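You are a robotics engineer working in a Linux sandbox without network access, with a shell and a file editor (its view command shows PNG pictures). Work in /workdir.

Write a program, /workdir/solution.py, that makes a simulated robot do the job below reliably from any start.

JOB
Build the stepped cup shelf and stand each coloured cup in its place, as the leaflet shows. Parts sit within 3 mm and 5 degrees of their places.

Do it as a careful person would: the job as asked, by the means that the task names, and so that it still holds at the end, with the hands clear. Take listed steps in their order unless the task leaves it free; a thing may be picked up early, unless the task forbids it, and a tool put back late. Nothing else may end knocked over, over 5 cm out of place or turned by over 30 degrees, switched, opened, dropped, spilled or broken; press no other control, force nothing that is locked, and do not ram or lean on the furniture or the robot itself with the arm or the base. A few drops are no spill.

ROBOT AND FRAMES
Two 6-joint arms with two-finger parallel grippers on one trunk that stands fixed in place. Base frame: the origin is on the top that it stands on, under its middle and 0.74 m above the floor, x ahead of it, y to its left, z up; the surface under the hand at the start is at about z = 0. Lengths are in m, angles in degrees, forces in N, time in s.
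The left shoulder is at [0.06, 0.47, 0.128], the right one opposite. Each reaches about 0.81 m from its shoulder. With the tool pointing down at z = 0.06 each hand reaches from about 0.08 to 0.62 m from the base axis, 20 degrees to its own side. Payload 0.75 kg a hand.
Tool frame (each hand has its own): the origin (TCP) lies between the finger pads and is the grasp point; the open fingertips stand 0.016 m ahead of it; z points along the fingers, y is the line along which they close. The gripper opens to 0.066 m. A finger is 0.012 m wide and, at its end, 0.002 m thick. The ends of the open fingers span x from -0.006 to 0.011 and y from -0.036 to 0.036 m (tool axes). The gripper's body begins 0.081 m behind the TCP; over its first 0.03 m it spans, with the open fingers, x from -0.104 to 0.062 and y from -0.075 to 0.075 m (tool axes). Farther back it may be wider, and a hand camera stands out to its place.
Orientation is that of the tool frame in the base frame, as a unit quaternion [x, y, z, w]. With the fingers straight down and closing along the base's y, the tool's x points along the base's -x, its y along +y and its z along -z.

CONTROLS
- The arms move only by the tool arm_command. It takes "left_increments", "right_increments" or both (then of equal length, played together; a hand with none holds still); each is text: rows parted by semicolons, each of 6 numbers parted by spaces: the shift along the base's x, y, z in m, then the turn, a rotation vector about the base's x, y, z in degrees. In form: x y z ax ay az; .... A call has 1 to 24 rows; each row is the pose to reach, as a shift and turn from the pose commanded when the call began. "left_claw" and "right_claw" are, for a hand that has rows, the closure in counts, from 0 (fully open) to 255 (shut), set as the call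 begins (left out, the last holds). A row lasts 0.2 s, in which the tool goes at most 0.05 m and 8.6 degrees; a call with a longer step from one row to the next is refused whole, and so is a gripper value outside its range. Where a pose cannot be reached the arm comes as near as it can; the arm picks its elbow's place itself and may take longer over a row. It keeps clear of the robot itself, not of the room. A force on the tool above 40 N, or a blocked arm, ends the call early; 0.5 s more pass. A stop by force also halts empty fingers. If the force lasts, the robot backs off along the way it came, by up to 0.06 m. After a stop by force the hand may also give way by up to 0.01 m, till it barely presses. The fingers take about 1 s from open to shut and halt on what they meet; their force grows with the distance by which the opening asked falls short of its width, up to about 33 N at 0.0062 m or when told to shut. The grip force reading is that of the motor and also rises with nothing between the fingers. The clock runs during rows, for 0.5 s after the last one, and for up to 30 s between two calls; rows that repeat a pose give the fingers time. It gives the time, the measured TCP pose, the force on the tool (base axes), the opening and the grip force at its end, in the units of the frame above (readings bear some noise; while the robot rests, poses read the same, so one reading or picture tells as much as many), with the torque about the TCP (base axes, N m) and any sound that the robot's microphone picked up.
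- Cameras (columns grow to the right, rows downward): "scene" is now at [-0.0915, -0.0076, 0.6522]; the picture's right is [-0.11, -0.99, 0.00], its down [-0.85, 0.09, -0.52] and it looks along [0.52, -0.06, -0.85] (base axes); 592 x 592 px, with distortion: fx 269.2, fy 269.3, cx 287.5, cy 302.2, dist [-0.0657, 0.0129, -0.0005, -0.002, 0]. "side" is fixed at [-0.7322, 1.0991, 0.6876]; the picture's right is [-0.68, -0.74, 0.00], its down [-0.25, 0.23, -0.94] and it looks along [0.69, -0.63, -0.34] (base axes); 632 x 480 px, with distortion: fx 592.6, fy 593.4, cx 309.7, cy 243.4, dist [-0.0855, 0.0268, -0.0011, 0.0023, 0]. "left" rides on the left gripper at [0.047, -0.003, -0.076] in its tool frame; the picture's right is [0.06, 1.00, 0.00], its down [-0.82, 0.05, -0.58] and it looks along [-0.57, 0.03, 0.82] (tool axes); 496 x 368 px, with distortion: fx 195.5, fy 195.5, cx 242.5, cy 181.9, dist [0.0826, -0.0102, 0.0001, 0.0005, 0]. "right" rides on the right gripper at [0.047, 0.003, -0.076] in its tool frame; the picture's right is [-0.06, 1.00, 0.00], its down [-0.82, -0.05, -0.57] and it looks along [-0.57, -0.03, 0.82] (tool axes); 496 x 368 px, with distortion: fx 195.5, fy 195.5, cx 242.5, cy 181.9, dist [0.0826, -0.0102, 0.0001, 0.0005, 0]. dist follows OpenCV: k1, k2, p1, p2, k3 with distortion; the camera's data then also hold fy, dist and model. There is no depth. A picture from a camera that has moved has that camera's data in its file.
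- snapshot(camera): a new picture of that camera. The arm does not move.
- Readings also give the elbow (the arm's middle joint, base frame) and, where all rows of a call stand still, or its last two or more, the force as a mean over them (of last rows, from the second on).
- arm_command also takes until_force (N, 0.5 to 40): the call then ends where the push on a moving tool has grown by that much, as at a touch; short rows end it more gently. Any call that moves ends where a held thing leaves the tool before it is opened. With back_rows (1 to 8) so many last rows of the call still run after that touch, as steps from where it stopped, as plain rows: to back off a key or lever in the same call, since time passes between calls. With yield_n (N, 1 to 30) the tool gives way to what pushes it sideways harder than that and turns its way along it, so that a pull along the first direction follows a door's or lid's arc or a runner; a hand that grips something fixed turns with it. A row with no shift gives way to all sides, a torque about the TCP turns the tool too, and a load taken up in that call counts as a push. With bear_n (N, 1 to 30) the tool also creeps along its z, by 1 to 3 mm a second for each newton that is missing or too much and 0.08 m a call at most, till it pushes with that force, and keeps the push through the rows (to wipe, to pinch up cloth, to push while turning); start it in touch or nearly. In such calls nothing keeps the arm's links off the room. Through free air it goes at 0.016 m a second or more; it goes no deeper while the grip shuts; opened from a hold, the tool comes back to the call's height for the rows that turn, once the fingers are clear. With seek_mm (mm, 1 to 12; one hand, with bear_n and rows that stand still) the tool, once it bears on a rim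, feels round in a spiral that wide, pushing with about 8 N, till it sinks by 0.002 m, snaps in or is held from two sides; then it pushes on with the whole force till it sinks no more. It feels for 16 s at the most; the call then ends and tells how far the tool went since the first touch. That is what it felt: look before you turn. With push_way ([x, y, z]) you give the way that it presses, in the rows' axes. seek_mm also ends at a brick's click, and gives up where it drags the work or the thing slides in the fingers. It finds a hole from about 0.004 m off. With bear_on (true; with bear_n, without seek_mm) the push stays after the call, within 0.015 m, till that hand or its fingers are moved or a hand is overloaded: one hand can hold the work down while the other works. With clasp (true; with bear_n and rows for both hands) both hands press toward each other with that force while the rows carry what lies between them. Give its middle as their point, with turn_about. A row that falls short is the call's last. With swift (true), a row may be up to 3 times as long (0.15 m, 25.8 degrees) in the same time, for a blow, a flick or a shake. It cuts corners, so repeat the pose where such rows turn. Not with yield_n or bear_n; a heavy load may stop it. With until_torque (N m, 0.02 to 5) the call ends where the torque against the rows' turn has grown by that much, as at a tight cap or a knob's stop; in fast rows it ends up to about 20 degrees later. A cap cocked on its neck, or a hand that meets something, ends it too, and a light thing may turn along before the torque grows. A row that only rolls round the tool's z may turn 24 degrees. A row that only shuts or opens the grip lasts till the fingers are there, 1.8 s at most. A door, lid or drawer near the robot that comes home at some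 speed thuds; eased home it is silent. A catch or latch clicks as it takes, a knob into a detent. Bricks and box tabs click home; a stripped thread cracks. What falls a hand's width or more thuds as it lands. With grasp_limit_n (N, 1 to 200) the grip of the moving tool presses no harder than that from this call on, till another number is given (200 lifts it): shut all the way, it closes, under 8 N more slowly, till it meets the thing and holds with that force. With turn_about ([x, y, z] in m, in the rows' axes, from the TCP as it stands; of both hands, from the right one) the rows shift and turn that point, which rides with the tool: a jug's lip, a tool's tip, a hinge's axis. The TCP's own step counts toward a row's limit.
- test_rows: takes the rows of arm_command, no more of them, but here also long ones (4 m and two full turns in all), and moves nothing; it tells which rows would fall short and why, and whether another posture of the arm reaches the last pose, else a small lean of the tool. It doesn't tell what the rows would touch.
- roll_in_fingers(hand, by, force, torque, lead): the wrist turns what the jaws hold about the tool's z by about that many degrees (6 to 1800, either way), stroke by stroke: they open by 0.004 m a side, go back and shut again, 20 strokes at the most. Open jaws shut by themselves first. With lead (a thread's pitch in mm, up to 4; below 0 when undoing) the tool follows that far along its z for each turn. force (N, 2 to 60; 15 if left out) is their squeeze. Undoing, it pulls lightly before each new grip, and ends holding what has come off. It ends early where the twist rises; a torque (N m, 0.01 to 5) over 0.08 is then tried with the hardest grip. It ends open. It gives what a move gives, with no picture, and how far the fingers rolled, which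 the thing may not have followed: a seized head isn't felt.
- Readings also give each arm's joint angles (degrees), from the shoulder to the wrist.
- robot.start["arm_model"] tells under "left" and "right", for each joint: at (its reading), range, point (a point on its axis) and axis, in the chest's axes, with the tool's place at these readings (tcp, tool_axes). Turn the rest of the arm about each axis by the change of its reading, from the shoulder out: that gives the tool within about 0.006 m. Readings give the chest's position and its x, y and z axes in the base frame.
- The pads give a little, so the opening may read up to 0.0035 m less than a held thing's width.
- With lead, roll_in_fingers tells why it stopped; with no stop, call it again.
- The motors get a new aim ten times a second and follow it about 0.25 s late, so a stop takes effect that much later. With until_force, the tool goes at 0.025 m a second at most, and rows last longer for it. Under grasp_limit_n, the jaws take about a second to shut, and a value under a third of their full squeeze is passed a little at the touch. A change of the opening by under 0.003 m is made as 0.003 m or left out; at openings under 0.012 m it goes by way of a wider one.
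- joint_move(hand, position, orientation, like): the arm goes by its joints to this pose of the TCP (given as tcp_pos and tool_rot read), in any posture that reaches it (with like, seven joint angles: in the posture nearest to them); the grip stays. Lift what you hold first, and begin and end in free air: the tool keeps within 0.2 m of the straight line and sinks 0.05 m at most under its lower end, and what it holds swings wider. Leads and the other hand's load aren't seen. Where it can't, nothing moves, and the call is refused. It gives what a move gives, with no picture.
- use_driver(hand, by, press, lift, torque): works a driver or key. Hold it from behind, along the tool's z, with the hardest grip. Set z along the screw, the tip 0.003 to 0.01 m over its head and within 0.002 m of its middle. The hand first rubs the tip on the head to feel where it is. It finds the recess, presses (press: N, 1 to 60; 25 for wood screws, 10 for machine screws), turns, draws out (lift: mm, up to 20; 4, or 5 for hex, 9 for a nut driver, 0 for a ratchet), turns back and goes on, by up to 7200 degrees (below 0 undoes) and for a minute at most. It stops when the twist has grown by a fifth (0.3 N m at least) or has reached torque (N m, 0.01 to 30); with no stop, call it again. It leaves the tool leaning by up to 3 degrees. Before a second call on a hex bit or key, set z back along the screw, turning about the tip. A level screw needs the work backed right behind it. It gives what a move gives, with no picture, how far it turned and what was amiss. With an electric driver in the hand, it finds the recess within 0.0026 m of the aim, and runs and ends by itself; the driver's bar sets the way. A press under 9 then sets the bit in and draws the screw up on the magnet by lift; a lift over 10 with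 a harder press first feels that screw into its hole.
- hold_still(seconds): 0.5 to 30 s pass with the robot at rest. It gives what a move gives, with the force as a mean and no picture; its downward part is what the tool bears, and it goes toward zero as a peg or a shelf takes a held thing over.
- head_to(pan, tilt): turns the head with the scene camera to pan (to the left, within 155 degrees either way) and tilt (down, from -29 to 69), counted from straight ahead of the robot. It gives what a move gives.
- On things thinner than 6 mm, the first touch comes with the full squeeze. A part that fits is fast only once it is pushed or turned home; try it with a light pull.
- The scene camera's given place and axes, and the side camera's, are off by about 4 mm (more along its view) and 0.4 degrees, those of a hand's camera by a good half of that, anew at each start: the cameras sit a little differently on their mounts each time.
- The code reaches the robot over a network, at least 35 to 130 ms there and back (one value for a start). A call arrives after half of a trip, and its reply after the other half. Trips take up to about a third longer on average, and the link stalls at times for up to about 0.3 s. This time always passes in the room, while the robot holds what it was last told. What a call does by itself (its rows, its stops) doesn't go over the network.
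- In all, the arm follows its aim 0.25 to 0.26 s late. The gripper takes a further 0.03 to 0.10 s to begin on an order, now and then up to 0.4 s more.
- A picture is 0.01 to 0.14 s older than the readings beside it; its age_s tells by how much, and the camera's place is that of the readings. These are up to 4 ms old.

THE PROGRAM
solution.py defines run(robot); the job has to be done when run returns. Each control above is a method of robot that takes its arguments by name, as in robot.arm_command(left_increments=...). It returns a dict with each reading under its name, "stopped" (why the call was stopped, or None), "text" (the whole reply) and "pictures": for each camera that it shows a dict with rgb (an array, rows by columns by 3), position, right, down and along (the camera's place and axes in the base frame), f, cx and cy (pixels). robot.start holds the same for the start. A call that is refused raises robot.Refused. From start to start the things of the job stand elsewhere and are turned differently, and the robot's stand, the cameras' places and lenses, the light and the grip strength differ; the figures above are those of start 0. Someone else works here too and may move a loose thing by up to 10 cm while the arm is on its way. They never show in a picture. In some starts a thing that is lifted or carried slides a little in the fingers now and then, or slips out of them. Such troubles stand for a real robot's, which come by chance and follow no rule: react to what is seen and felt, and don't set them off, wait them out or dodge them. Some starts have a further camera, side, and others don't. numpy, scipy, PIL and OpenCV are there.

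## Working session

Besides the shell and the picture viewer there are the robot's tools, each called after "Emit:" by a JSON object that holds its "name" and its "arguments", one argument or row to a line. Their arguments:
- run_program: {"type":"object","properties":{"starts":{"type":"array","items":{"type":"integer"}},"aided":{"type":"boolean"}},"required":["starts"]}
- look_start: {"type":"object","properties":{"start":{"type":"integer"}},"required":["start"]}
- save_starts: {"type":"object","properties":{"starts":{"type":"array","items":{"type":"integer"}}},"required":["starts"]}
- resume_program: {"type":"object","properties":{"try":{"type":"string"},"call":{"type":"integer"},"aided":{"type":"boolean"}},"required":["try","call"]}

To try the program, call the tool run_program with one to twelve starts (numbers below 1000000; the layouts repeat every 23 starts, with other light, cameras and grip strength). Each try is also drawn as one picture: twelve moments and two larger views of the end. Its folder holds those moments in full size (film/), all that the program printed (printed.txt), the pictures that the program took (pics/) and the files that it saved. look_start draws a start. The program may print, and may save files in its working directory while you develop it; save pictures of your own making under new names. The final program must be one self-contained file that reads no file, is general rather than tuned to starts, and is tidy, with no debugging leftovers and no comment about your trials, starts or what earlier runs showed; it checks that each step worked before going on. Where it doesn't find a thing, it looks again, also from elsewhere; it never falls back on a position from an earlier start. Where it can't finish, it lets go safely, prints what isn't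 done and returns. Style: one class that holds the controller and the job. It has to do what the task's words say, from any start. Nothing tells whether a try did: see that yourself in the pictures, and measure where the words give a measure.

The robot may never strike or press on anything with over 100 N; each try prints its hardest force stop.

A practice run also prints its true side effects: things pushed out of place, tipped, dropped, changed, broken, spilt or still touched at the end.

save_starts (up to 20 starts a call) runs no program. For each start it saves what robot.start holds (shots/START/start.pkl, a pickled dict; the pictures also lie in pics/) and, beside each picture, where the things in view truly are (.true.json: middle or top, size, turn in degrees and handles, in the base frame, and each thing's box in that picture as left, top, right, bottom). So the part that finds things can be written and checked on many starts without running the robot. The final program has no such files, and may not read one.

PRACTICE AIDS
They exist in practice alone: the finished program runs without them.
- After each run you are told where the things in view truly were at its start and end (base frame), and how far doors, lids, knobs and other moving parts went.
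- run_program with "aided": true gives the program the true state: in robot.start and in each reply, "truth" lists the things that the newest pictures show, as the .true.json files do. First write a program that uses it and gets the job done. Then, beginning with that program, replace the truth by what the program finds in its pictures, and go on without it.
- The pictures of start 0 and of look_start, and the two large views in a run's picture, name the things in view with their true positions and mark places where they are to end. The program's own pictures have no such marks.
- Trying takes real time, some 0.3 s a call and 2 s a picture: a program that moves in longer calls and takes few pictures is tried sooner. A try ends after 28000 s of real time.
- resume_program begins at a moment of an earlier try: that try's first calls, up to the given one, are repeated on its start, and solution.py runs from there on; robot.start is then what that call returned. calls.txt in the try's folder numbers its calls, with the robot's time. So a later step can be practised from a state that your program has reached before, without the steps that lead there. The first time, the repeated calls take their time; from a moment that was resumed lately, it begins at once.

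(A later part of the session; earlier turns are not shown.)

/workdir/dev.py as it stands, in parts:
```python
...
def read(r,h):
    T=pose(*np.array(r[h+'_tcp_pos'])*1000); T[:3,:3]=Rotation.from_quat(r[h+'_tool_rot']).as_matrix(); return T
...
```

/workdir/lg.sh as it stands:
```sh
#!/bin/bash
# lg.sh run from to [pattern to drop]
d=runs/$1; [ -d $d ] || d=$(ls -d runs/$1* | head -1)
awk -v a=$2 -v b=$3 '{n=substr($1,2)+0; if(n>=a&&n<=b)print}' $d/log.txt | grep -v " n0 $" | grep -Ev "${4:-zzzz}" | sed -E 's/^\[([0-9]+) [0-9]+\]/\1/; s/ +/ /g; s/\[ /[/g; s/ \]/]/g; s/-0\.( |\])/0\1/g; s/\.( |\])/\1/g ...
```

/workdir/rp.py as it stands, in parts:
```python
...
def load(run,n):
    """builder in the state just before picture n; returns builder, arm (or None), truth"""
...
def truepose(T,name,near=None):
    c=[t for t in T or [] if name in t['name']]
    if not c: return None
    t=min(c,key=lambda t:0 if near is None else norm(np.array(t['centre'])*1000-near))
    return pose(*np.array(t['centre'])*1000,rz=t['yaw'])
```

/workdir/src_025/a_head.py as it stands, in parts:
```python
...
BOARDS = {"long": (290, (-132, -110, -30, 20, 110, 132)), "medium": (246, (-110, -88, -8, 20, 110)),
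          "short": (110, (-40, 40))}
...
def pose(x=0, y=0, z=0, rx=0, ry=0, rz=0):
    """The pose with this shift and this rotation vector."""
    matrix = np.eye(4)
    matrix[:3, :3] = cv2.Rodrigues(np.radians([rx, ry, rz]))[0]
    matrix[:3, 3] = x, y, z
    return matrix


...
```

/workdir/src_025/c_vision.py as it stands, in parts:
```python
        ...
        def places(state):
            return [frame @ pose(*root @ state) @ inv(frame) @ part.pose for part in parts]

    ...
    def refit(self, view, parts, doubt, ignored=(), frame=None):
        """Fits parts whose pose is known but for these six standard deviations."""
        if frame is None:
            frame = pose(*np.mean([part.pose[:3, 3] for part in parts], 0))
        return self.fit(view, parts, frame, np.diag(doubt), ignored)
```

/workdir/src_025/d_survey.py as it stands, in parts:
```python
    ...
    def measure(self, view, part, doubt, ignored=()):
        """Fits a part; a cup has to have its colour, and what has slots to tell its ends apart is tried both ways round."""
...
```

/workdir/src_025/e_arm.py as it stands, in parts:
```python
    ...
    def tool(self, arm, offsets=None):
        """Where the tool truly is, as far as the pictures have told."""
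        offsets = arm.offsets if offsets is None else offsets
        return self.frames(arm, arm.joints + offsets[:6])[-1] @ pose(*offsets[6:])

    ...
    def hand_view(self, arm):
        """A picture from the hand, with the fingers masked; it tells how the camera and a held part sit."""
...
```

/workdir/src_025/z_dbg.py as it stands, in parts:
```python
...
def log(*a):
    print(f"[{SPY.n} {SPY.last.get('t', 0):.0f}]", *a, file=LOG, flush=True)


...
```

```bash
cd /workdir; cat mm.py; d=runs/026_start48; python3 mm.py v/a.jpg 2 0.8 $d/o0434.jpg $d/o0436.jpg $d/o0446.jpg $d/o0456.jpg; ./lg.sh 026_start48 640 740 "fit |plinth true|measure"
```

```text
import sys
from PIL import Image, ImageDraw
o,cols,s=sys.argv[1],int(sys.argv[2]),float(sys.argv[3]); F=sys.argv[4:]
I=[Image.open(f).convert('RGB') for f in F]; I=[i.resize((int(i.width*s),int(i.height*s)),Image.BICUBIC) for i in I]
w=max(i.width for i in I);h=max(i.height for i in I)
M=Image.new('RGB',(w*cols,h*((len(I)+cols-1)//cols)))
for k,i in enumerate(I):
    ImageDraw.Draw(i).text((4,4),F[k].split('/')[-1],fill=(255,255,0)); M.paste(i,((k%cols)*w,(k//cols)*h))
M.save(o)
640 look right shelf True d1 off [1 0.2 -0.1 -1.9 -1.7 1.4 0.6 0 -1.1 0.3 -0.4 0.1] w57.8
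640 held true-est [102 -2 -0.2] yaw 93/-87.1 tilt 0/0.3
647 settle 6 [0.9 -0.8]
648 follow 1 miss [4 8.3] F [2 4.3 9.7]
648 TROUBLE the medium part does not go home
648 RECOVER
649 follow 1 miss [0.7 -0.7] F [0.8 0.1 -5.8]
649 TAKE BACK medium
652 travel right [305.8 -550.4 65.2] room 30
653 follow 1 miss [1.5 -0.2] F [-0.2 0.3 5.9]
654 claw (66,) w65.3 f 0.0
655 follow 1 miss [1 1.3] F [-0.2 0.1 -4]
655 ===== build_in 11 cpu 124
658 travel right [210.7 29 201.9] room 25
659 look right shelf True d3 off [1 0.3 -0.1 -1.9 -1.7 1.5 0.9 0.3 -1.5 0.3 -0.3 0.1] w66.0
659 PICK medium right lean 20 cost 0.29 [310 -548.6 4.7]
662 travel right [309.8 -548.6 67.6] room 25
663 look right shelf False d3 off [1 0.3 -0.1 -1.9 -1.7 1.5 0.9 0.3 -1.5 0.3 -0.3 0.1] w66.0
663 TROUBLE the medium part lies otherwise than planned
663 RECOVER
664 claw (66,) w66.0 f 0.2
665 follow 1 miss [0.4 1.5] F [0.7 -1.2 -4]
666 claw (66,) w66.0 f 0.0
666 ===== build_in 11 cpu 127
669 travel right [211.2 25.7 200.9] room 30
670 look right shelf True d1 off [1 0.3 -0.1 -1.9 -1.7 1.5 1 0.4 -1.6 0.3 -0.3 0.1] w66.0
670 PICK medium right lean -10 cost 0.33 [299.5 -550.7 5.9]
673 travel right [304.6 -548.7 67.7] room 28
674 look right shelf False d1 off [1 0.3 -0.1 -1.9 -1.7 1.5 1 0.4 -1.6 0.3 -0.3 0.1] w66.0
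674 TROUBLE the medium part lies otherwise than planned
674 RECOVER
675 claw (66,) w66.0 f 0.0
676 follow 1 miss [0.2 2] F [0.7 -0.6 -2.8]
677 claw (66,) w66.0 f 0.0
677 ===== build_in 11 cpu 130
679 travel right [210.9 30.6 201.8] room 29
680 look right shelf True d1 off [1 0.3 -0.1 -2 -1.7 1.5 1 0.4 -1.6 0.3 -0.2 0.1] w66.0
680 PICK medium right lean 10 cost 0.36 [311 -546 4.3]
683 travel right [313.9 -543.9 67.1] room 25
684 look right shelf False d1 off [1 0.3 -0.1 -2 -1.7 1.5 1 0.4 -1.6 0.3 -0.2 0.1] w66.0
684 TROUBLE the medium part lies otherwise than planned
684 RECOVER
685 claw (66,) w66.0 f 0.0
686 follow 1 miss [1.4 0.9] F [0.4 0.1 -3.5]
687 claw (66,) w66.0 f 0.0
687 ===== build_in 11 cpu 133
690 travel right [211.3 23.4 199.2] room 28
691 look right shelf True d3 off [1 0.3 0 -2 -1.7 1.5 0.9 0.2 -1.4 0.3 -0.2 0.1] w66.0
691 PICK medium right lean -30 cost 0.38 [325.4 -540.7 4.5]
694 travel right [334.3 -537 64.2] room 37
695 look right shelf False d3 off [1 0.3 0 -2 -1.7 1.5 0.9 0.2 -1.4 0.3 -0.2 0.1] w66.0
695 locate medium True [(0.44, 0.46), (0.43, 0.46)] [214.8 -581.9 5.3]
695 TROUBLE the medium part has moved
695 RECOVER
696 claw (66,) w66.0 f 0.1
697 follow 1 miss [0.6 2.7] F [-1.4 -0.4 -3.3]
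698 claw (66,) w66.0 f 0.1
698 ===== build_in 11 cpu 139
700 TEXT test_rows right hand would fall short: row 23, 24 (row 23: the arm would meet the robot's body; short by 0.008 m and 0.0 degrees; no clear po
701 TEXT test_rows right hand would fall short: row 24 (row 24: the arm would meet the robot's body; short by 0.02 m and 1.0 degrees; no clear posture
703 TEXT test_rows right hand would fall short: row 23, 24 (row 23: the arm would meet the robot's body; short by 0.008 m and 0.0 degrees; no clear po
704 TEXT test_rows right hand would fall short: row 24 (row 24: the arm would meet the robot's body; short by 0.015 m and 1.0 degrees; no clear postur
706 TEXT test_rows right hand would fall short: row 24 (row 24: the arm would meet the robot's body; short by 0.024 m and 1.0 degrees; no clear postur
707 TEXT test_rows right hand would fall short: row 24 (row 24: the arm would meet the robot's body; short by 0.009 m and 0.0 degrees; no clear postur
709 TEXT test_rows right hand would fall short: row 24 (row 24: the arm would meet the robot's body; short by 0.014 m and 0.0 degrees; no clear postur
711 TEXT test_rows right hand would fall short: row 24 (row 24: the arm would meet the robot's body; short by 0.011 m and 0.0 degrees; no clear postur
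714 TEXT test_rows right hand would fall short: row 24 (row 24: the arm would meet the robot's body; short by 0.02 m and 1.0 degrees; no clear posture
715 TEXT test_rows right hand would fall short: row 24 (row 24: the arm would meet the robot's body; short by 0.006 m and 0.0 degrees; no clear postur
717 TEXT test_rows right hand would fall short: row 24 (row 24: the arm would meet the robot's body; short by 0.023 m and 2.0 degrees; no clear postur
718 TEXT test_rows right hand would fall short: row 24 (row 24: the arm would meet the robot's body; short by 0.015 m and 1.0 degrees; no clear postur
720 TEXT test_rows right hand would fall short: row 23, 24 (row 23: the arm would meet the robot's body; short by 0.006 m and 0.0 degrees; no clear po
721 TEXT test_rows right hand would fall short: row 23, 24 (row 23: the arm would meet the robot's body; short by 0.004 m and 0.0 degrees; no clear po
724 travel right [211.2 29.1 201.9] room 30
725 look right shelf True d1 off [1 0.2 -0.1 -2 -1.7 1.5 0.8 0.3 -1.4 0.3 -0.2 0.1] w66.0
725 PICK medium right lean 20 cost 0.39 [214.8 -581.9 5.3]
728 travel right [216 -581.8 68.2] room 26
729 look right shelf False d1 off [1 0.2 -0.1 -2 -1.7 1.5 0.8 0.3 -1.4 0.3 -0.2 0.1] w66.0
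731 settle 1 [0.4 -0.8]
732 follow 1 miss [0.3 0.5] F [-0.4 1.4 10.1]
733 claw (0, 200) w57.8 f 32.9
734 follow 1 miss [0.8 1.4] F [-0.1 -0.1 -4.6]
734 PUT medium 
737 travel right [211.2 28.9 213.1] room 27
739 look right shelf False d1 off [1 0.2 -0.1 -2 -1.7 1.5 0.8 0.3 -1.4 0.3 -0.2 0.1] w57.8
739 held true-est [-0.1 -1.6 0.5] yaw -88/-87.3 tilt 0/0.3
```

View /workdir/v/a.jpg

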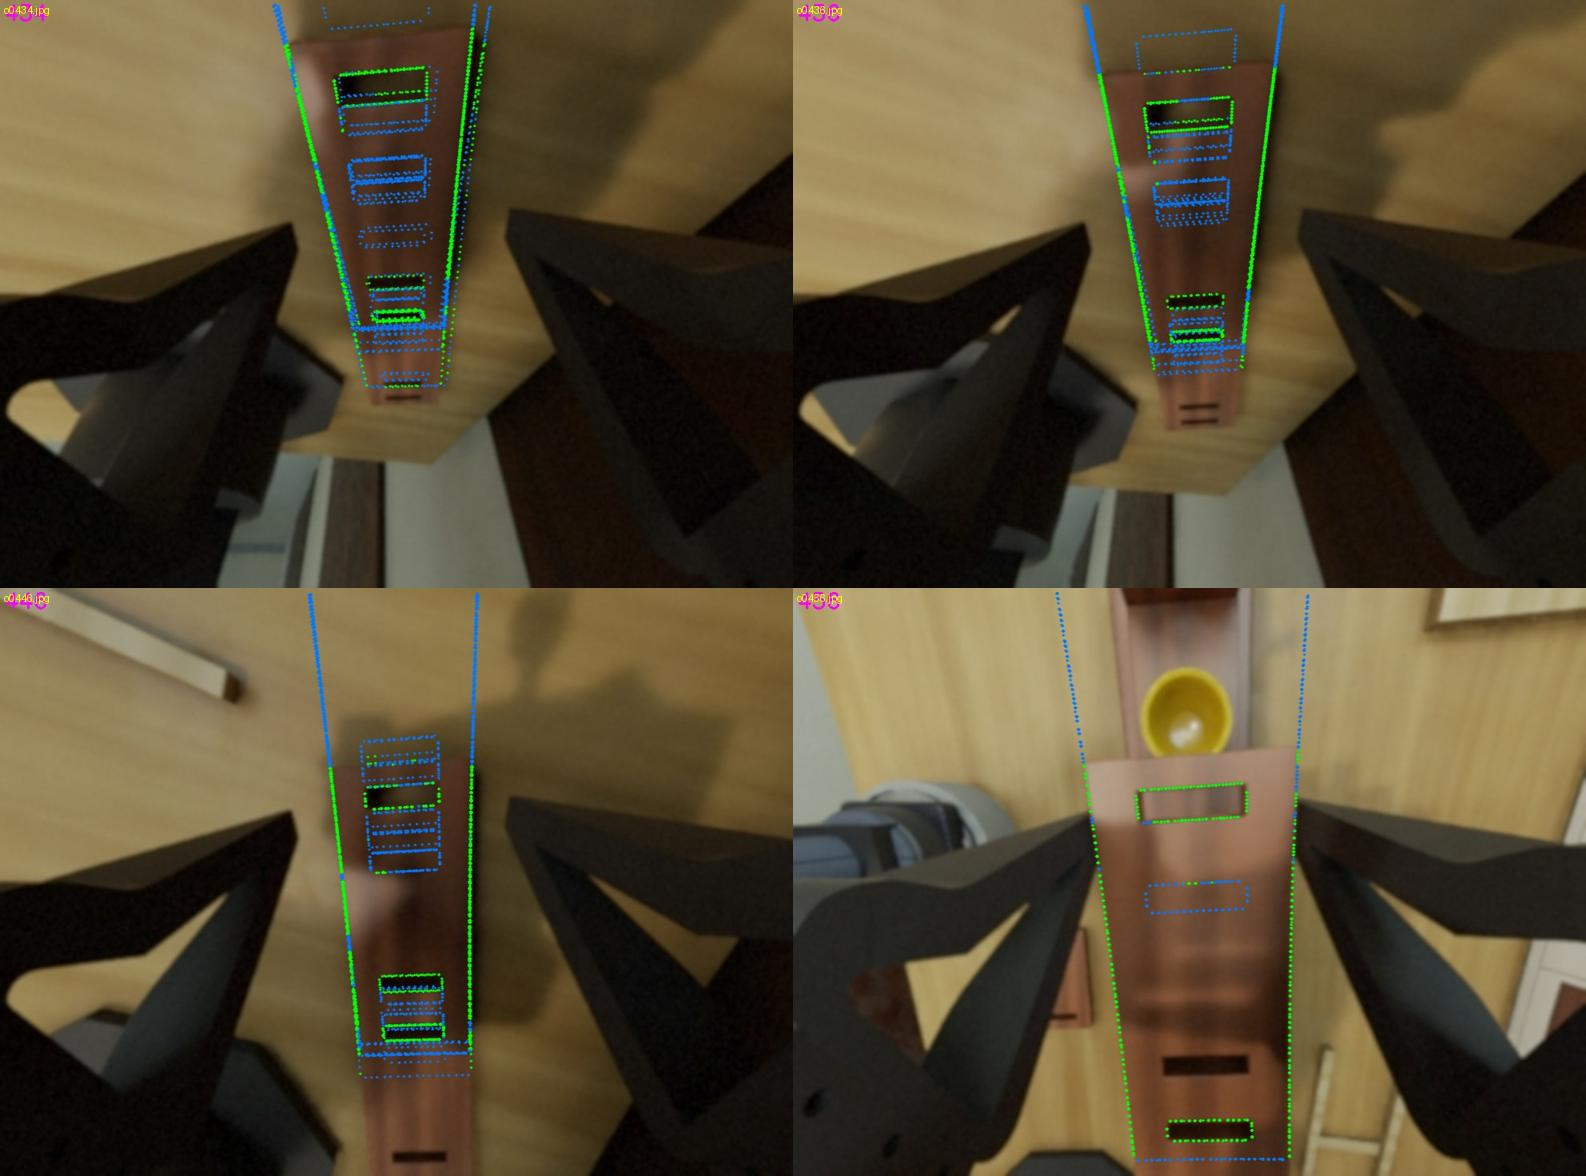

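```bash
cd /workdir; cat rp.py; cat t21.py | head -30; grep -hE "measure (long|medium)" runs/02[56]*/log.txt | awk '{print FILENAME}' | wc -l
```

```text
from dev import *
SH=None
def pics(run):
    d=(glob.glob(f'runs/{run}') or glob.glob(f'runs/{run}*'))[0]; return [int(f[-8:-4]) for f in sorted(glob.glob(d+'/p[0-9]*.pkl'))]
def load(run,n):
    """builder in the state just before picture n; returns builder, arm (or None), truth"""
    global SH
    d=(glob.glob(f'runs/{run}') or glob.glob(f'runs/{run}*'))[0]; pic,st,T=pickle.load(open(f'{d}/p{n:04d}.pkl','rb'))
    B=ShelfBuilder.__new__(ShelfBuilder); SH=SH or B.make_shapes(); B.shapes=SH; B.__dict__.update(st)
    B.robot=Record(snapshot=lambda camera:{'pictures':{camera:pic}}); B.picture=pic
    p=np.array(pic['position'])*1000
    arm=None if pic['rgb'].shape[0]==592 else min(B.arms,key=lambda a:norm((B.frames(a,a.joints)[-1]@a.mount)[:3,3]-p))
    return B,arm,T
def truepose(T,name,near=None):
    c=[t for t in T or [] if name in t['name']]
    if not c: return None
    t=min(c,key=lambda t:0 if near is None else norm(np.array(t['centre'])*1000-near))
    return pose(*np.array(t['centre'])*1000,rz=t['yaw'])
"""unexplained moves of things in the truth: t21.py RUNPREFIX"""
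import pickle,sys,glob,numpy as np
from numpy.linalg import norm
for d in sorted(glob.glob(f'runs/{sys.argv[1]}*')):
    prev=None
    for n,nm,k,r in pickle.load(open(d+'/calls.pkl','rb')):
        T=r.get('truth')
        if not T or 'left_tcp_pos' not in r: continue
        H=[np.array(r[h+'_tcp_pos'])*1000 for h in('left','right')]
        if prev and len(prev[0])==len(T):
            for t,u in zip(T,prev[0]):
                c,c0=np.array(t['centre'])*1000,np.array(u['centre'])*1000
                near=min(min(norm(h-c) for h in H),min(norm(h-c0) for h in prev[1]))
                if t['name']==u['name'] and norm(c-c0)>4 and near>(170 if 'plinth' in t['name'] else 45) and not any(norm(np.array(v['centre'])*1000-c)<3 for v in prev[0]):
                    print(d[5:],n,t['name'],c0,(c-c0),'yaw',u['yaw'],t['yaw'],'near %.0f'%near)
        prev=T,H
127
```

```bash
cd /workdir; cat > t54.py <<'E'
# true fit versus slid aliases for boards (loose close-ups and held)
from rp import *
import re
out=[]
for d in sorted(glob.glob('runs/02[56]*'))[int(sys.argv[1])::2]:
    run=d[5:]; L=open(d+'/log.txt').read()
    ns=sorted({int(m) for m in re.findall(r'\[(\d+) \d+\]    fit (?:long|medium|short) 1 ',L)})
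    done={}
    for n in ns:
        try: B,arm,T=load(run,n)
        except FileNotFoundError: continue
        if arm is None: continue
        view=B.hand_view(arm); tool=B.tool(arm)
        c=[p for p in B.parts if p.kind in BOARDS and p.state in('held','loose') and norm((p.pose-tool)[:3,3])<110]
        if not c: continue
        part=min(c,key=lambda p:norm((p.pose-tool)[:3,3]))
        key=(part.kind,part.state,part.pose[2,3]>60); done[key]=done.get(key,0)+1
        if done[key]>2: continue
        P=truepose(T,part.kind)
        if P is None: continue
        held=part.state=='held'
        res=[]
        base=part.pose if held else B.measure(view,part,(8,8,5,4,4,3)).places[0]
        for x in range(-120,121,10):
            m=Record(kind=part.kind,pose=base@pose(x))
            r=B.refit(view,[m],(4,.8,4,1,3,1),[part],tool@pose(z=8)) if held else B.measure(view,m,(4,4,4,3,3,2),[part])
            if r.count>20: res.append((norm((r.places[0]-P)[:2,3]),r.match,r.score,r.count))
        res=np.array(res); good=res[res[:,0]<8]; bad=res[res[:,0]>9.5]
        if len(good) and len(bad):
            print(run,n,part.kind,part.state,'true m%.2f s%.0f f%.2f | alias m%.2f s%.0f f%.2f'%(good[:,1].max(),good[:,2].max(),(good[:,2]/good[:,3]).max(),bad[:,1].max(),bad[:,2].max(),(bad[:,2]/bad[:,3]).max()),flush=True)
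        else: print(run,n,part.kind,part.state,'none',res[res[:,1].argmax()])
E
export OMP_NUM_THREADS=1 OPENBLAS_NUM_THREADS=1; (timeout 550 python3 t54.py 0 > v/a0.txt &  timeout 550 python3 t54.py 1 > v/a1.txt; wait); cat v/a0.txt v/a1.txt > v/a.txt; python3 - <<'E'
import re,numpy as np
R=[l for l in open('/workdir/v/a.txt')]
for st in('loose','held'):
  for k in('long','medium','short'):
    X=np.array([[float(x) for x in re.findall(r' [msf](-?[\d.]+)',l)] for l in R if st in l and k in l and 'none' not in l])
    print(st,k,len(X),'true m',np.percentile(X[:,0],[0,10,50]).round(2),'alias m',np.percentile(X[:,3],[50,90,100]).round(2),'dm',np.percentile(X[:,0]-X[:,3],[0,10,50]).round(2),'s ratio',np.percentile(X[:,1]/X[:,4],[0,10,50]).round(2))
print(''.join(l for l in R if 'none' in l or 'start48' in l))
E
```

```text
loose long 37 true m [0.44 0.5  0.56] alias m [0.48 0.53 0.61] dm [0.   0.02 0.1 ] s ratio [1.07 1.2  1.32]
loose medium 37 true m [0.45 0.49 0.57] alias m [0.51 0.61 0.69] dm [-0.01  0.01  0.03] s ratio [1.13 1.22 1.3 ]Traceback (most recent call last):
  File "<stdin>", line 6, in <module>
IndexError: too many indices for array: array is 1-dimensional, but 2 were indexed
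```

```bash
cd /workdir; wc -l v/a.txt; grep -E "start4[68]|start53" v/a.txt; grep none v/a.txt | head; grep -c held v/a.txt
```

```text
147 v/a.txt
026_start48 276 long loose true m0.45 s132 f0.57 | alias m0.30 s88 f0.37
026_start48 278 long loose true m0.51 s136 f0.61 | alias m0.35 s97 f0.43
026_start48 287 long held true m0.58 s171 f0.66 | alias m0.47 s114 f0.48
026_start48 289 long held true m0.55 s156 f0.60 | alias m0.48 s104 f0.43
026_start48 297 long loose true m0.44 s115 f0.50 | alias m0.43 s96 f0.41
026_start48 434 medium loose true m0.48 s139 f0.50 | alias m0.46 s85 f0.48
026_start48 436 medium loose true m0.55 s138 f0.58 | alias m0.38 s93 f0.44
026_start48 456 medium held true m0.30 s115 f0.43 | alias m0.38 s125 f0.48
026_start48 458 medium held true m0.28 s108 f0.40 | alias m0.28 s120 f0.44
026_start48 750 medium loose true m0.51 s123 f0.59 | alias m0.51 s100 f0.53
026_start46 203 long loose true m0.64 s167 f0.72 | alias m0.53 s125 f0.49
026_start46 205 long loose true m0.62 s157 f0.69 | alias m0.44 s120 f0.47
026_start46 215 long held true m0.68 s196 f0.74 | alias m0.57 s131 f0.51
026_start46 217 long held true m0.68 s185 f0.70 | alias m0.46 s120 f0.46
026_start46 233 long loose true m0.63 s156 f0.67 | alias m0.61 s131 f0.57
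026_start46 366 medium loose true m0.61 s161 f0.70 | alias m0.59 s128 f0.61
026_start46 368 medium loose true m0.60 s151 f0.70 | alias m0.60 s116 f0.59
026_start46 378 medium held true m0.74 s188 f0.77 | alias m0.56 s121 f0.58
026_start46 380 medium held true m0.67 s176 f0.73 | alias m0.54 s111 f0.53
026_start46 395 medium loose true m0.62 s152 f0.71 | alias m0.61 s118 f0.60
026_start53 45 long loose true m0.64 s151 f0.69 | alias m0.54 s114 f0.49
026_start53 53 long loose none [ 63.48   0.05  25.57 196.  ]
026_start53 136 long held true m0.72 s200 f0.73 | alias m0.44 s137 f0.50
026_start53 354 long held true m0.63 s203 f0.70 | alias m0.43 s148 f0.53
026_start53 356 long held true m0.56 s176 f0.60 | alias m0.35 s118 f0.45
026_start53 368 long loose true m0.50 s129 f0.52 | alias m0.40 s109 f0.42
026_start53 525 medium loose true m0.66 s185 f0.68 | alias m0.61 s148 f0.59
026_start53 527 medium loose true m0.72 s157 f0.72 | alias m0.61 s121 f0.61
026_start53 536 medium held true m0.64 s173 f0.71 | alias m0.53 s112 f0.54
026_start53 538 medium held true m0.59 s158 f0.64 | alias m0.44 s101 f0.45
026_start53 546 medium loose true m0.57 s136 f0.65 | alias m0.55 s106 f0.55
026_start52 438 medium loose none [  9.04   0.61 165.84 247.  ]
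026_start54 103 medium loose none [  9.25   0.61 129.09 194.  ]
026_start54 105 medium loose none [  9.24   0.63 127.55 193.  ]
026_start58 445 medium loose none [ 58.6    0.04   7.67 204.  ]
026_start53 53 long loose none [ 63.48   0.05  25.57 196.  ]
68
```

```bash
cd /workdir; python3 t21.py 026; ./lg.sh 026_start53 40 56 "fit |plinth true|measure"; ./lg.sh 026_start49 570 645 "fit |plinth true|measure|TEXT";  ./lg.sh 026_start58 378 400 "fit |plinth true|measure|TEXT"
```

```text
026_start48 433 medium shelf board [ 283. -567.    6.] [-74. -18.   1.] yaw 19.0 20.0 near 105
026_start48 451 medium shelf board [ 209. -584.    6.] [-1.  1. 50.] yaw 20.0 20.0 near 102
026_start48 452 medium shelf board [ 208. -583.   56.] [150. 198. 103.] yaw 20.0 56.0 near 97
026_start48 453 medium shelf board [ 358. -385.  159.] [-145.  311.   40.] yaw 56.0 92.0 near 92
026_start48 455 medium shelf board [213. -73. 199.] [ 1.  0. -4.] yaw 92.0 93.0 near 91
026_start48 457 medium shelf board [214. -73. 195.] [75.  2.  2.] yaw 93.0 92.0 near 92
026_start48 459 medium shelf board [289. -71. 197.] [-151.   -5.   -2.] yaw 92.0 92.0 near 91
026_start48 461 medium shelf board [138. -76. 195.] [ 75.   1. -13.] yaw 92.0 92.0 near 91
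026_start48 462 medium shelf board [213. -75. 182.] [  0.   1. -13.] yaw 92.0 92.0 near 92
026_start48 466 medium shelf board [213. -73. 168.] [ 0.  4. -5.] yaw 92.0 93.0 near 91
026_start48 467 medium shelf board [213. -69. 163.] [ 1. -5. 31.] yaw 93.0 92.0 near 92
026_start48 469 medium shelf board [214. -74. 194.] [74.  4.  4.] yaw 92.0 93.0 near 92
026_start48 471 medium shelf board [288. -70. 198.] [-149.   -8.   -3.] yaw 93.0 92.0 near 91
026_start48 473 medium shelf board [139. -78. 195.] [ 74.   5. -13.] yaw 92.0 92.0 near 91
026_start48 474 medium shelf board [213. -73. 182.] [  0.   1. -12.] yaw 92.0 93.0 near 91
026_start48 477 medium shelf board [213. -74. 170.] [ 0.  5. -7.] yaw 92.0 92.0 near 92
026_start48 478 medium shelf board [213. -69. 163.] [ 1. -5. 31.] yaw 92.0 92.0 near 91
026_start48 480 medium shelf board [214. -74. 194.] [74.  3.  3.] yaw 92.0 93.0 near 91
026_start48 482 medium shelf board [288. -71. 197.] [-151.   -5.   -2.] yaw 93.0 92.0 near 91
026_start48 484 medium shelf board [137. -76. 195.] [ 76.   3. -21.] yaw 92.0 92.0 near 91
026_start48 485 medium shelf board [213. -73. 174.] [  1.  -1. -14.] yaw 92.0 92.0 near 92
026_start48 489 medium shelf board [213. -74. 160.] [ 0.  4. -2.] yaw 92.0 93.0 near 93
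026_start48 490 medium shelf board [213. -70. 158.] [ 1. -4. 31.] yaw 93.0 92.0 near 92
026_start48 492 medium shelf board [214. -74. 189.] [74.  3.  8.] yaw 92.0 92.0 near 92
026_start48 494 medium shelf board [288. -71. 197.] [-150.   -4.   -3.] yaw 92.0 92.0 near 91
026_start48 496 medium shelf board [138. -75. 194.] [ 75.   1. -12.] yaw 92.0 92.0 near 91
026_start48 497 medium shelf board [213. -74. 182.] [  2.   2. -13.] yaw 92.0 92.0 near 92
026_start48 499 medium shelf board [213. -72. 169.] [ 0.  4. -6.] yaw 93.0 92.0 near 92
026_start48 500 medium shelf board [213. -68. 163.] [ 0. -6. 32.] yaw 92.0 92.0 near 92
026_start48 502 medium shelf board [213. -74. 195.] [75.  3.  2.] yaw 92.0 92.0 near 92
026_start48 504 medium shelf board [288. -71. 197.] [-151.   -6.   -2.] yaw 92.0 92.0 near 92
026_start48 506 medium shelf board [137. -77. 195.] [ 76.   3. -12.] yaw 92.0 93.0 near 92
026_start48 507 medium shelf board [213. -74. 183.] [  1.   1. -14.] yaw 93.0 93.0 near 92
026_start48 512 medium shelf board [214. -73. 169.] [ 0.  3. -6.] yaw 93.0 93.0 near 92
026_start48 513 medium shelf board [214. -70. 163.] [-1. -4. 34.] yaw 93.0 92.0 near 92
026_start48 515 medium shelf board [213. -74. 197.] [75.  3. -1.] yaw 92.0 92.0 near 92
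026_start48 517 medium shelf board [288. -71. 196.] [-150.   -7.   -3.] yaw 92.0 92.0 near 92
026_start48 519 medium shelf board [138. -78. 193.] [ 75.   3. -12.] yaw 92.0 92.0 near 92
026_start48 520 medium shelf board [213. -75. 181.] [  0.   1. -11.] yaw 92.0 92.0 near 92
026_start48 522 medium shelf board [212. -74. 169.] [ 0.  4. -4.] yaw 92.0 93.0 near 92
026_start48 523 medium shelf board [212. -70. 165.] [ 0. -4. 33.] yaw 93.0 92.0 near 92
026_start48 525 medium shelf board [212. -74. 198.] [ 75.   4. -11.] yaw 92.0 92.0 near 92
026_start48 527 medium shelf board [287. -70. 187.] [-150.   -8.    8.] yaw 92.0 93.0 near 92
026_start48 529 medium shelf board [137. -78. 195.] [ 75.   4. -13.] yaw 93.0 93.0 near 92
026_start48 530 medium shelf board [212. -74. 182.] [  1.   1. -14.] yaw 93.0 93.0 near 93
026_start48 532 medium shelf board [214. -74. 169.] [ 0.  3. -6.] yaw 93.0 93.0 near 93
026_start48 533 medium shelf board [214. -71. 163.] [ 0. -4. 32.] yaw 93.0 93.0 near 92
026_start48 535 medium shelf board [214. -75. 195.] [74.  4.  2.] yaw 93.0 92.0 near 92
026_start48 537 medium shelf board [288. -71. 197.] [-150.   -5.   -3.] yaw 92.0 92.0 near 92
026_start48 539 medium shelf board [138. -76. 194.] [ 75.   2. -12.] yaw 92.0 92.0 near 92
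026_start48 540 medium shelf board [213. -74. 182.] [  0.   0. -15.] yaw 92.0 92.0 near 93
026_start48 543 medium shelf board [212. -73. 169.] [ 0.  1. -6.] yaw 92.0 92.0 near 92
026_start48 544 medium shelf board [212. -72. 163.] [ 1. -1. 32.] yaw 92.0 93.0 near 92
026_start48 546 medium shelf board [213. -73. 195.] [74.  3.  2.] yaw 93.0 92.0 near 92
026_start48 548 medium shelf board [287. -70. 197.] [-149.   -7.   -3.] yaw 92.0 92.0 near 92
026_start48 550 medium shelf board [138. -77. 194.] [ 76.   3. -12.] yaw 92.0 93.0 near 92
026_start48 551 medium shelf board [214. -74. 182.] [  1.   0. -13.] yaw 93.0 93.0 near 92
026_start48 554 medium shelf board [216. -76. 167.] [-1.  2.  4.] yaw 93.0 93.0 near 93
026_start48 557 medium shelf board [215. -75. 169.] [ 1.  1. -4.] yaw 93.0 93.0 near 93
026_start48 558 medium shelf board [216. -74. 165.] [-3. -1. 33.] yaw 93.0 92.0 near 93
026_start48 560 medium shelf board [213. -75. 198.] [75.  5. -1.] yaw 92.0 92.0 near 92
026_start48 562 medium shelf board [288. -70. 197.] [-150.   -7.   -3.] yaw 92.0 93.0 near 92
026_start48 564 medium shelf board [138. -77. 194.] [ 75.   4. -12.] yaw 93.0 93.0 near 92
026_start48 565 medium shelf board [213. -73. 182.] [  0.   1. -12.] yaw 93.0 93.0 near 92
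026_start48 569 medium shelf board [211. -71. 169.] [ 1.  2. -4.] yaw 93.0 93.0 near 92
026_start48 570 medium shelf board [212. -69. 165.] [ 1. -5. 33.] yaw 93.0 93.0 near 92
026_start48 572 medium shelf board [213. -74. 198.] [75.  4. -1.] yaw 93.0 93.0 near 92
026_start48 574 medium shelf board [288. -70. 197.] [-151.   -6.   -3.] yaw 93.0 93.0 near 92
026_start48 576 medium shelf board [137. -76. 194.] [ 77.   2. -13.] yaw 93.0 93.0 near 92
026_start48 577 medium shelf board [214. -74. 181.] [ -1.  -1. -13.] yaw 93.0 92.0 near 92
026_start48 579 medium shelf board [212. -75. 169.] [ 0.  4. -4.] yaw 93.0 93.0 near 92
026_start48 580 medium shelf board [212. -71. 165.] [ 1. -2. 34.] yaw 93.0 92.0 near 92
026_start48 582 medium shelf board [213. -73. 199.] [74.  3. -2.] yaw 92.0 93.0 near 92
026_start48 584 medium shelf board [287. -70. 197.] [-149.   -5.   -3.] yaw 93.0 93.0 near 91
026_start48 586 medium shelf board [138. -75. 194.] [ 75.   1. -12.] yaw 93.0 93.0 near 91
026_start48 587 medium shelf board [213. -74. 182.] [  2.   3. -14.] yaw 93.0 93.0 near 92
026_start48 589 medium shelf board [215. -71. 170.] [ 0.  1. -5.] yaw 92.0 93.0 near 92
026_start48 590 medium shelf board [215. -70. 165.] [-3. -4. 32.] yaw 93.0 92.0 near 92
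026_start48 592 medium shelf board [212. -74. 197.] [75.  4.  0.] yaw 92.0 93.0 near 92
026_start48 594 medium shelf board [287. -70. 197.] [-149.   -6.   -3.] yaw 93.0 93.0 near 92
026_start48 596 medium shelf board [138. -76. 194.] [ 75.   2. -13.] yaw 93.0 93.0 near 92
026_start48 597 medium shelf board [213. -74. 181.] [  0.  -2. -13.] yaw 93.0 93.0 near 92
026_start48 604 medium shelf board [213. -76. 169.] [ 0.  3. -4.] yaw 93.0 93.0 near 92
026_start48 605 medium shelf board [213. -73. 165.] [ 1.  0. 34.] yaw 93.0 92.0 near 91
026_start48 607 medium shelf board [214. -73. 199.] [75.  2. -2.] yaw 92.0 92.0 near 91
026_start48 609 medium shelf board [289. -71. 197.] [-150.   -5.   -3.] yaw 92.0 92.0 near 91
026_start48 611 medium shelf board [139. -76. 194.] [ 74.   2. -12.] yaw 92.0 92.0 near 91
026_start48 612 medium shelf board [213. -74. 182.] [  1.   4. -13.] yaw 92.0 93.0 near 92
026_start48 618 medium shelf board [213. -70. 169.] [ 0.  3. -4.] yaw 92.0 93.0 near 92
026_start48 619 medium shelf board [213. -67. 165.] [-1. -6. 33.] yaw 93.0 92.0 near 92
026_start48 621 medium shelf board [212. -73. 198.] [76.  4. -1.] yaw 92.0 92.0 near 92
026_start48 623 medium shelf board [288. -69. 197.] [-151.   -6.   -3.] yaw 92.0 92.0 near 91
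026_start48 625 medium shelf board [137. -75. 194.] [ 76.   3. -22.] yaw 92.0 92.0 near 91
026_start48 626 medium shelf board [213. -72. 172.] [ 1.  1. -6.] yaw 92.0 93.0 near 92
026_start48 635 medium shelf board [215. -70. 165.] [-3. -3. 33.] yaw 92.0 92.0 near 91
026_start48 637 medium shelf board [212. -73. 198.] [75.  3. -4.] yaw 92.0 92.0 near 91
026_start48 639 medium shelf board [287. -70. 194.] [-148.   -6.   -1.] yaw 92.0 93.0 near 91
026_start48 641 medium shelf board [139. -76. 193.] [ 74.   4. -13.] yaw 93.0 93.0 near 91
026_start48 642 medium shelf board [213. -72. 180.] [ -2.   0. -12.] yaw 93.0 93.0 near 91
026_start48 648 medium shelf board [210. -74. 168.] [-1.  5. -3.] yaw 93.0 93.0 near 91
026_start48 649 medium shelf board [209. -69. 165.] [ 0. -1. 40.] yaw 93.0 93.0 near 91
026_start48 650 medium shelf board [209. -70. 205.] [ 146. -334.  -44.] yaw 93.0 54.0 near 92
026_start48 651 medium shelf board [ 355. -404.  161.] [-148. -178. -101.] yaw 54.0 20.0 near 97
026_start48 653 medium shelf board [ 207. -582.   60.] [  1.   0. -53.] yaw 20.0 20.0 near 102
026_start49 584 glazed cup [208. 415.  15.] [ 36. -39.   0.] yaw -17.0 -13.0 near 57
026_start53 46 long shelf board [ 235. -258.    6.] [-80.  14.   0.] yaw -88.0 -85.0 near 63
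026_start54 69 glazed cup [290. 100.  15.] [9. 9. 0.] yaw 85.0 89.0 near 149
026_start54 70 glazed cup [299. 109.  15.] [10.  2.  0.] yaw 89.0 93.0 near 138
026_start56 136 shelf upright [337. 287.  44.] [ 9. 19.  0.] yaw -91.0 -96.0 near 322
026_start56 136 shelf upright [337. 237.  44.] [ 4. 19.  0.] yaw -91.0 -96.0 near 351
026_start56 136 shelf upright [336. 187.  44.] [ 0. 19.  0.] yaw -91.0 -96.0 near 381
026_start56 136 shelf upright [336. 137.  44.] [-5. 19.  0.] yaw -91.0 -96.0 near 332
026_start56 136 shelf upright [425. 286.  44.] [ 8. 11.  0.] yaw -91.0 -96.0 near 356
026_start56 136 shelf upright [425. 236.  44.] [ 3. 11.  0.] yaw -91.0 -96.0 near 382
026_start56 136 shelf upright [424. 186.  44.] [-1. 11.  0.] yaw -91.0 -96.0 near 400
026_start56 136 shelf upright [424. 136.  44.] [-6. 11.  0.] yaw -91.0 -96.0 near 351
026_start56 137 shelf upright [346. 306.  44.] [ 9. 16.  0.] yaw -96.0 -101.0 near 316
026_start56 137 shelf upright [341. 256.  44.] [ 4. 17.  0.] yaw -96.0 -101.0 near 341
026_start56 137 shelf upright [336. 206.  44.] [ 0. 18.  0.] yaw -96.0 -101.0 near 371
026_start56 137 shelf upright [331. 156.  44.] [-4. 19.  0.] yaw -96.0 -101.0 near 332
026_start56 137 shelf upright [433. 297.  44.] [7. 8. 0.] yaw -96.0 -101.0 near 355
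026_start56 137 shelf upright [428. 247.  44.] [3. 9. 0.] yaw -96.0 -101.0 near 378
026_start56 137 shelf upright [423. 197.  44.] [-1. 10.  0.] yaw -96.0 -101.0 near 406
026_start56 137 shelf upright [418. 147.  44.] [-6. 11.  0.] yaw -96.0 -101.0 near 369
026_start58 444 medium shelf board [ 217. -615.    6.] [  9. -61.   0.] yaw -4.0 -7.0 near 91
40 PICK long right lean 10 cost 0.10 [237 -258.9 10.6]
42 travel left [280 480 300] room 64
44 travel right [237.2 -260.7 73.4] room 39
45 look right shelf False d10 off [-0.7 -0.1 0 0.1 0.2 0.3 0.2 0.3 0 -0.1 0.1 0] w66.1
47 settle 2 [0.8 0.8]
48 follow 1 miss [1.2 -1.6] F [0.8 0 6.7]
49 claw (0, 200) w0.0 f 20.2
49 TROUBLE the fingers have missed the long part
49 RECOVER
50 follow 1 miss [2.2 -0.5] F [-0.6 0.4 -3.6]
51 claw (66,) w66.1 f 0.1
51 ===== slide_plinth cpu 18
51 PICK long right lean 0 cost 0.13 [236.8 -258.9 6.7]
52 travel right [237.1 -261.8 69.2] room 40
53 look right shelf False d10 off [-0.7 -0.1 0 0.1 0.2 0.3 0.2 0.3 0 -0.1 0.1 0] w66.1
53 locate long True [(0.33, 0.66), (0.33, 0.66), (0.28, 0.34)] [157.1 -244.8 6]
53 TROUBLE the long part has moved
53 RECOVER
54 claw (66,) w66.1 f 0.0
55 follow 1 miss [0.6 -0.3] F [0.8 0 -4]
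56 claw (66,) w66.1 f 0.0
56 ===== slide_plinth cpu 23
56 PICK red right lean 10 cost 0.10 [224 -51.9 15.4]
578 PICK green left lean 0 cost 0.37 [207.6 414.4 14.8]
581 travel left [209.8 413.1 74.8] room 27
582 look left shelf False d1 off [0.4 0 0.1 -2.1 -0.4 3 0.8 -0.6 -0.6 -0.1 0.1 0] w65.9
585 settle 2 [1 0.2]
586 follow 1 miss [1.3 -3] F [-0.4 -0.4 2.2]
587 claw (0, 14) w0.0 f 19.3
587 TROUBLE the fingers have missed the green part
587 RECOVER
588 follow 1 miss [0.9 -0.1] F [-0.1 -0.2 -3.4]
589 claw (66,) w65.9 f 0.0
589 ===== build_in 9 cpu 64
637 PICK green left lean 10 cost 0.44 [208.2 413.4 15.2]
639 travel left [207.2 413.3 75.5] room 24
640 look left shelf False d1 off [0.4 0 0.1 -2.1 -0.4 3 0.8 -0.6 -0.6 -0.1 0.1 0] w65.9
640 locate green True [(0.63, 0.75)] [244.7 374.3 15.1]
640 TROUBLE the green part has moved
640 RECOVER
641 claw (66,) w65.9 f 0.0
642 follow 1 miss [0.8 0.8] F [-0.2 -0.9 -3.5]
643 claw (66,) w65.9 f 0.1
643 ===== build_in 9 cpu 66
378 follow 1 miss [2.3 2.9] F [0.1 -2.4 6.5]
379 claw (66,) w65.9 f 0.1
380 follow 1 miss [2 0] F [0 -1.5 -2.7]
381 look left shelf True d0 off [-0.5 -0.2 0 0.2 0 0.6 0.3 0 -0.6 -0.1 -0.3 0] w65.9
381 SITS upright True [0 -0.3 -0.3 -0.3 -0.4]
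381 ===== build_in 9 cpu 60
381 PICK green left lean 0 cost 0.34 [341.6 -1.1 14.8]
384 travel left [342 1.3 74.8] room 26
385 look left shelf True d4 off [-0.5 -0.2 0 0.2 0 0.6 0.4 -0.5 -0.5 0 -0.2 0] w65.9
386 settle 1 [1 -1.4]
387 follow 1 miss [1.4 4.8] F [0.5 -0.4 2.4]
387 TROUBLE a finger came down on something beside the green part
387 RECOVER
388 claw (66,) w65.9 f 0.1
389 follow 1 miss [1.4 -1.2] F [0.7 -1.5 -3.7]
390 claw (66,) w65.9 f 0.1
390 ===== build_in 9 cpu 62
390 PICK green left lean 10 cost 0.36 [341.8 0.6 13.9]
392 travel left [342.2 -0.2 74.3] room 28
393 look left shelf False d4 off [-0.5 -0.2 0 0.2 0 0.6 0.4 -0.5 -0.5 0 -0.2 0] w65.9
394 settle 1 [1.3 -0.3]
395 follow 1 miss [1.1 3.4] F [1.1 -0.1 2.3]
396 claw (0, 14) w37.8 f 12.5
397 follow 1 miss [1.4 0.1] F [1.4 -2.3 -3.3]
397 PUT green 
399 travel left [175.4 108.1 164.5] room 18
```

```bash
cd /workdir; ./lg.sh 026_start56 24 170 "fit |measure|TEXT|settle|travel" | cut -c1-110 | head -100
```

```text
25 look left shelf True d6 off [0.1 0.1 -0.1 0.1 -0.5 -1.6 0.2 -0.2 0 -0.3 0.1 0] w66.0
25 plinth true-est [-1.5 -3.3 0 -0.1]
25 ===== slide_plinth cpu 16
25 PICK green right lean 10 cost 0.10 [235.8 -138.2 15.1]
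30 look right shelf False d6 off [0.6 0.1 0 -3.1 -0.7 0.7 0.4 0.3 0.1 0 0.1 0] w66.0
30 plinth true-est [-1.5 -3.3 0 -0.1]
32 follow 1 miss [0.3 -2.2] F [0.6 1.6 1.4]
33 claw (0, 14) w38.0 f 12.6
34 follow 1 miss [1.3 0.1] F [-0.3 0 -3.4]
34 PUT green [80 -100 15.1]
37 look right shelf False d6 off [0.6 0.1 0 -3.1 -0.7 0.7 0.4 0.3 0.1 0 0.1 0] w38.0
37 plinth true-est [-1.5 -3.3 0 -0.1]
37 held true-est [0.2 -2 1.8] yaw -120/-179.8 tilt 0/0.4
40 claw (66,) w66.0 f 0.2
41 follow 1 miss [1.4 0.4] F [-0.6 -1 -2.9]
41 ===== slide_plinth cpu 20
41 PICK yellow right lean 10 cost 0.10 [148.5 -157.8 15.1]
45 look right shelf True d7 off [0.9 0.1 0 -3.4 -0.2 1.5 0.8 0 0.1 -0.1 0 0] w66.0
45 plinth true-est [-2.6 -0.9 0 0.2]
47 follow 1 miss [0.9 0.2] F [0.6 0.6 2.8]
48 claw (0, 14) w38.4 f 13.3
49 follow 1 miss [1 0.6] F [-1.2 -0.1 -3.8]
49 PUT yellow [100 -200 15.1]
52 look right shelf False d7 off [0.9 0.1 0 -3.4 -0.2 1.5 0.8 0 0.1 -0.1 0 0] w38.4
52 plinth true-est [-2.6 -0.9 0 0.2]
52 held true-est [-1.3 -0.6 0.9] yaw -55/-44.6 tilt 0/0.9
54 claw (66,) w65.6 f 0.0
55 follow 1 miss [0.5 0] F [0.7 -0.7 -4.5]
55 ===== slide_plinth cpu 23
55 PICK white left lean 10 cost 0.10 [194.3 90 15.4]
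61 look left shelf True d3 off [-0.1 -0.1 0.2 0 -0.8 -1.4 0 -0.3 0.6 -0.4 0.1 0] w66.0
61 plinth true-est [-2.7 -0.9 0 0.2]
64 follow 1 miss [1.3 0.5] F [1.2 -0.6 2.1]
65 claw (0, 14) w39.0 f 13.6
66 follow 1 miss [1.2 -0.8] F [0.2 0.7 -3.8]
66 PUT white [80 100 15.1]
70 look left shelf False d3 off [-0.1 -0.1 0.2 0 -0.8 -1.4 0 -0.3 0.6 -0.4 0.1 0] w39.0
70 plinth true-est [-2.7 -0.9 0 0.2]
70 held true-est [-2 -1.1 1.5] yaw 26/-29.9 tilt 1/0.3
73 claw (66,) w66.0 f 0.0
74 follow 1 miss [1.3 -0.6] F [0 0.5 -3.2]
74 ===== slide_plinth cpu 27
78 TROUBLE the shelf is not where it was
78 RECOVER
79 claw (66,) w66.0 f 0.1
80 follow 1 miss [1.6 -4] F [-0.2 0.1 -3.7]
81 claw (66,) w66.0 f 0.0
87 locate plinth True [(0.82, 0.57)] [367.1 -65.4 11.5]
90 look left shelf True d2 off [-0.1 -0.1 0.2 0 -0.8 -1.4 -0.1 -0.2 0.6 -0.4 0.1 0] w66.0
90 plinth true-est [-3 -0.8 0 0.5]
90 ===== slide_plinth cpu 31
90 PICK green right lean 10 cost 0.10 [79.7 -99.8 17.7]
95 look right shelf False d2 off [0.9 0 0 -3.4 -0.2 1.5 0.8 -0.1 0.1 -0.1 0 0] w65.6
95 plinth true-est [-3 -0.8 0 0.5]
98 follow 1 miss [0.5 -1.1] F [0.6 1.8 2]
99 claw (0, 14) w38.2 f 13.0
100 follow 1 miss [0.9 0] F [-0.1 -0.8 -3.9]
100 PUT green [40 -120 15.1]
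103 look right shelf False d2 off [0.9 0 0 -3.4 -0.2 1.5 0.8 -0.1 0.1 -0.1 0 0] w38.2
103 plinth true-est [-3 -0.8 0 0.5]
103 held true-est [-1.3 -0.6 1.5] yaw -106/-149.7 tilt 0/1.0
107 claw (66,) w66.0 f 0.0
108 follow 1 miss [0.6 4.2] F [0.5 -1.5 -2.9]
108 ===== slide_plinth cpu 36
108 PICK white left lean 10 cost 0.10 [80.5 100.3 16.5]
113 look left shelf False d2 off [-0.1 -0.1 0.2 0 -0.8 -1.4 -0.1 -0.2 0.6 -0.4 0.1 0] w66.0
113 plinth true-est [-3 -0.8 0 0.5]
115 follow 1 miss [1.5 -1.3] F [0.8 -1.2 1.7]
116 claw (0, 14) w37.6 f 11.9
117 follow 1 miss [1.5 0] F [0 0.6 -3.8]
117 PUT white [40 120 15.1]
120 look left shelf False d2 off [-0.1 -0.1 0.2 0 -0.8 -1.4 -0.1 -0.2 0.6 -0.4 0.1 0] w37.6
120 plinth true-est [-3 -0.8 0 0.5]
120 held true-est [-0.1 1.1 2] yaw 10/149.8 tilt 0/0.4
123 claw (66,) w65.6 f 0.0
124 follow 1 miss [1.6 0.9] F [-1.5 0.8 -3.3]
124 ===== slide_plinth cpu 40
130 look right shelf True d14 off [0.9 -0.1 0.2 -3.4 -0.4 1.5 1 0 0.2 -0.1 -0.1 0] w66.0
130 plinth true-est [-3.3 -0.9 0 0.4]
131 claw (19.5,) w19.2 f 0.1
134 follow 1 miss [0.1 -0.1] F [0.5 0.2 2.4]
135 claw (0,) w13.6 f 27.9
137 follow 12 miss [9.4 -0.4] F [0.7 -9.5 -0.8]
139 claw (17,) w17.6 f 27.9
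139 RECOVER
140 RECOVER
141 follow 1 miss [1.1 0.5] F [0.6 1.2 -2.4]
142 claw (66,) w65.6 f 0.1
148 ===== slide_plinth cpu 44
148 ===== make_room cpu 44
148 PICK short right lean 10 cost 0.13 [365.9 -388.4 10.3]
151 look right shelf False d18 off [0.8 0 0 -3.4 -0.4 1.4 0.9 0 0.2 -0.2 -0.1 0] w65.6
151 plinth true-est [2.2 -1.4 0 0.2]
153 look right shelf False d18 off [0.8 0 0 -3.4 -0.4 1.4 0.9 0 0.2 -0.2 -0.1 0] w65.6
153 plinth true-est [2.2 -1.4 0 0.2]
156 follow 1 miss [0.9 -0.9] F [1.3 0.2 2.6]
157 claw (0, 200) w57.2 f 27.4
158 follow 1 miss [0.8 2] F [-0.2 1 -3.4]
158 PUT short [300 -240 6]
161 look right shelf False d18 off [0.8 0 0 -3.4 -0.4 1.4 0.9 0 0.2 -0.2 -0.1 0] w57.2
```

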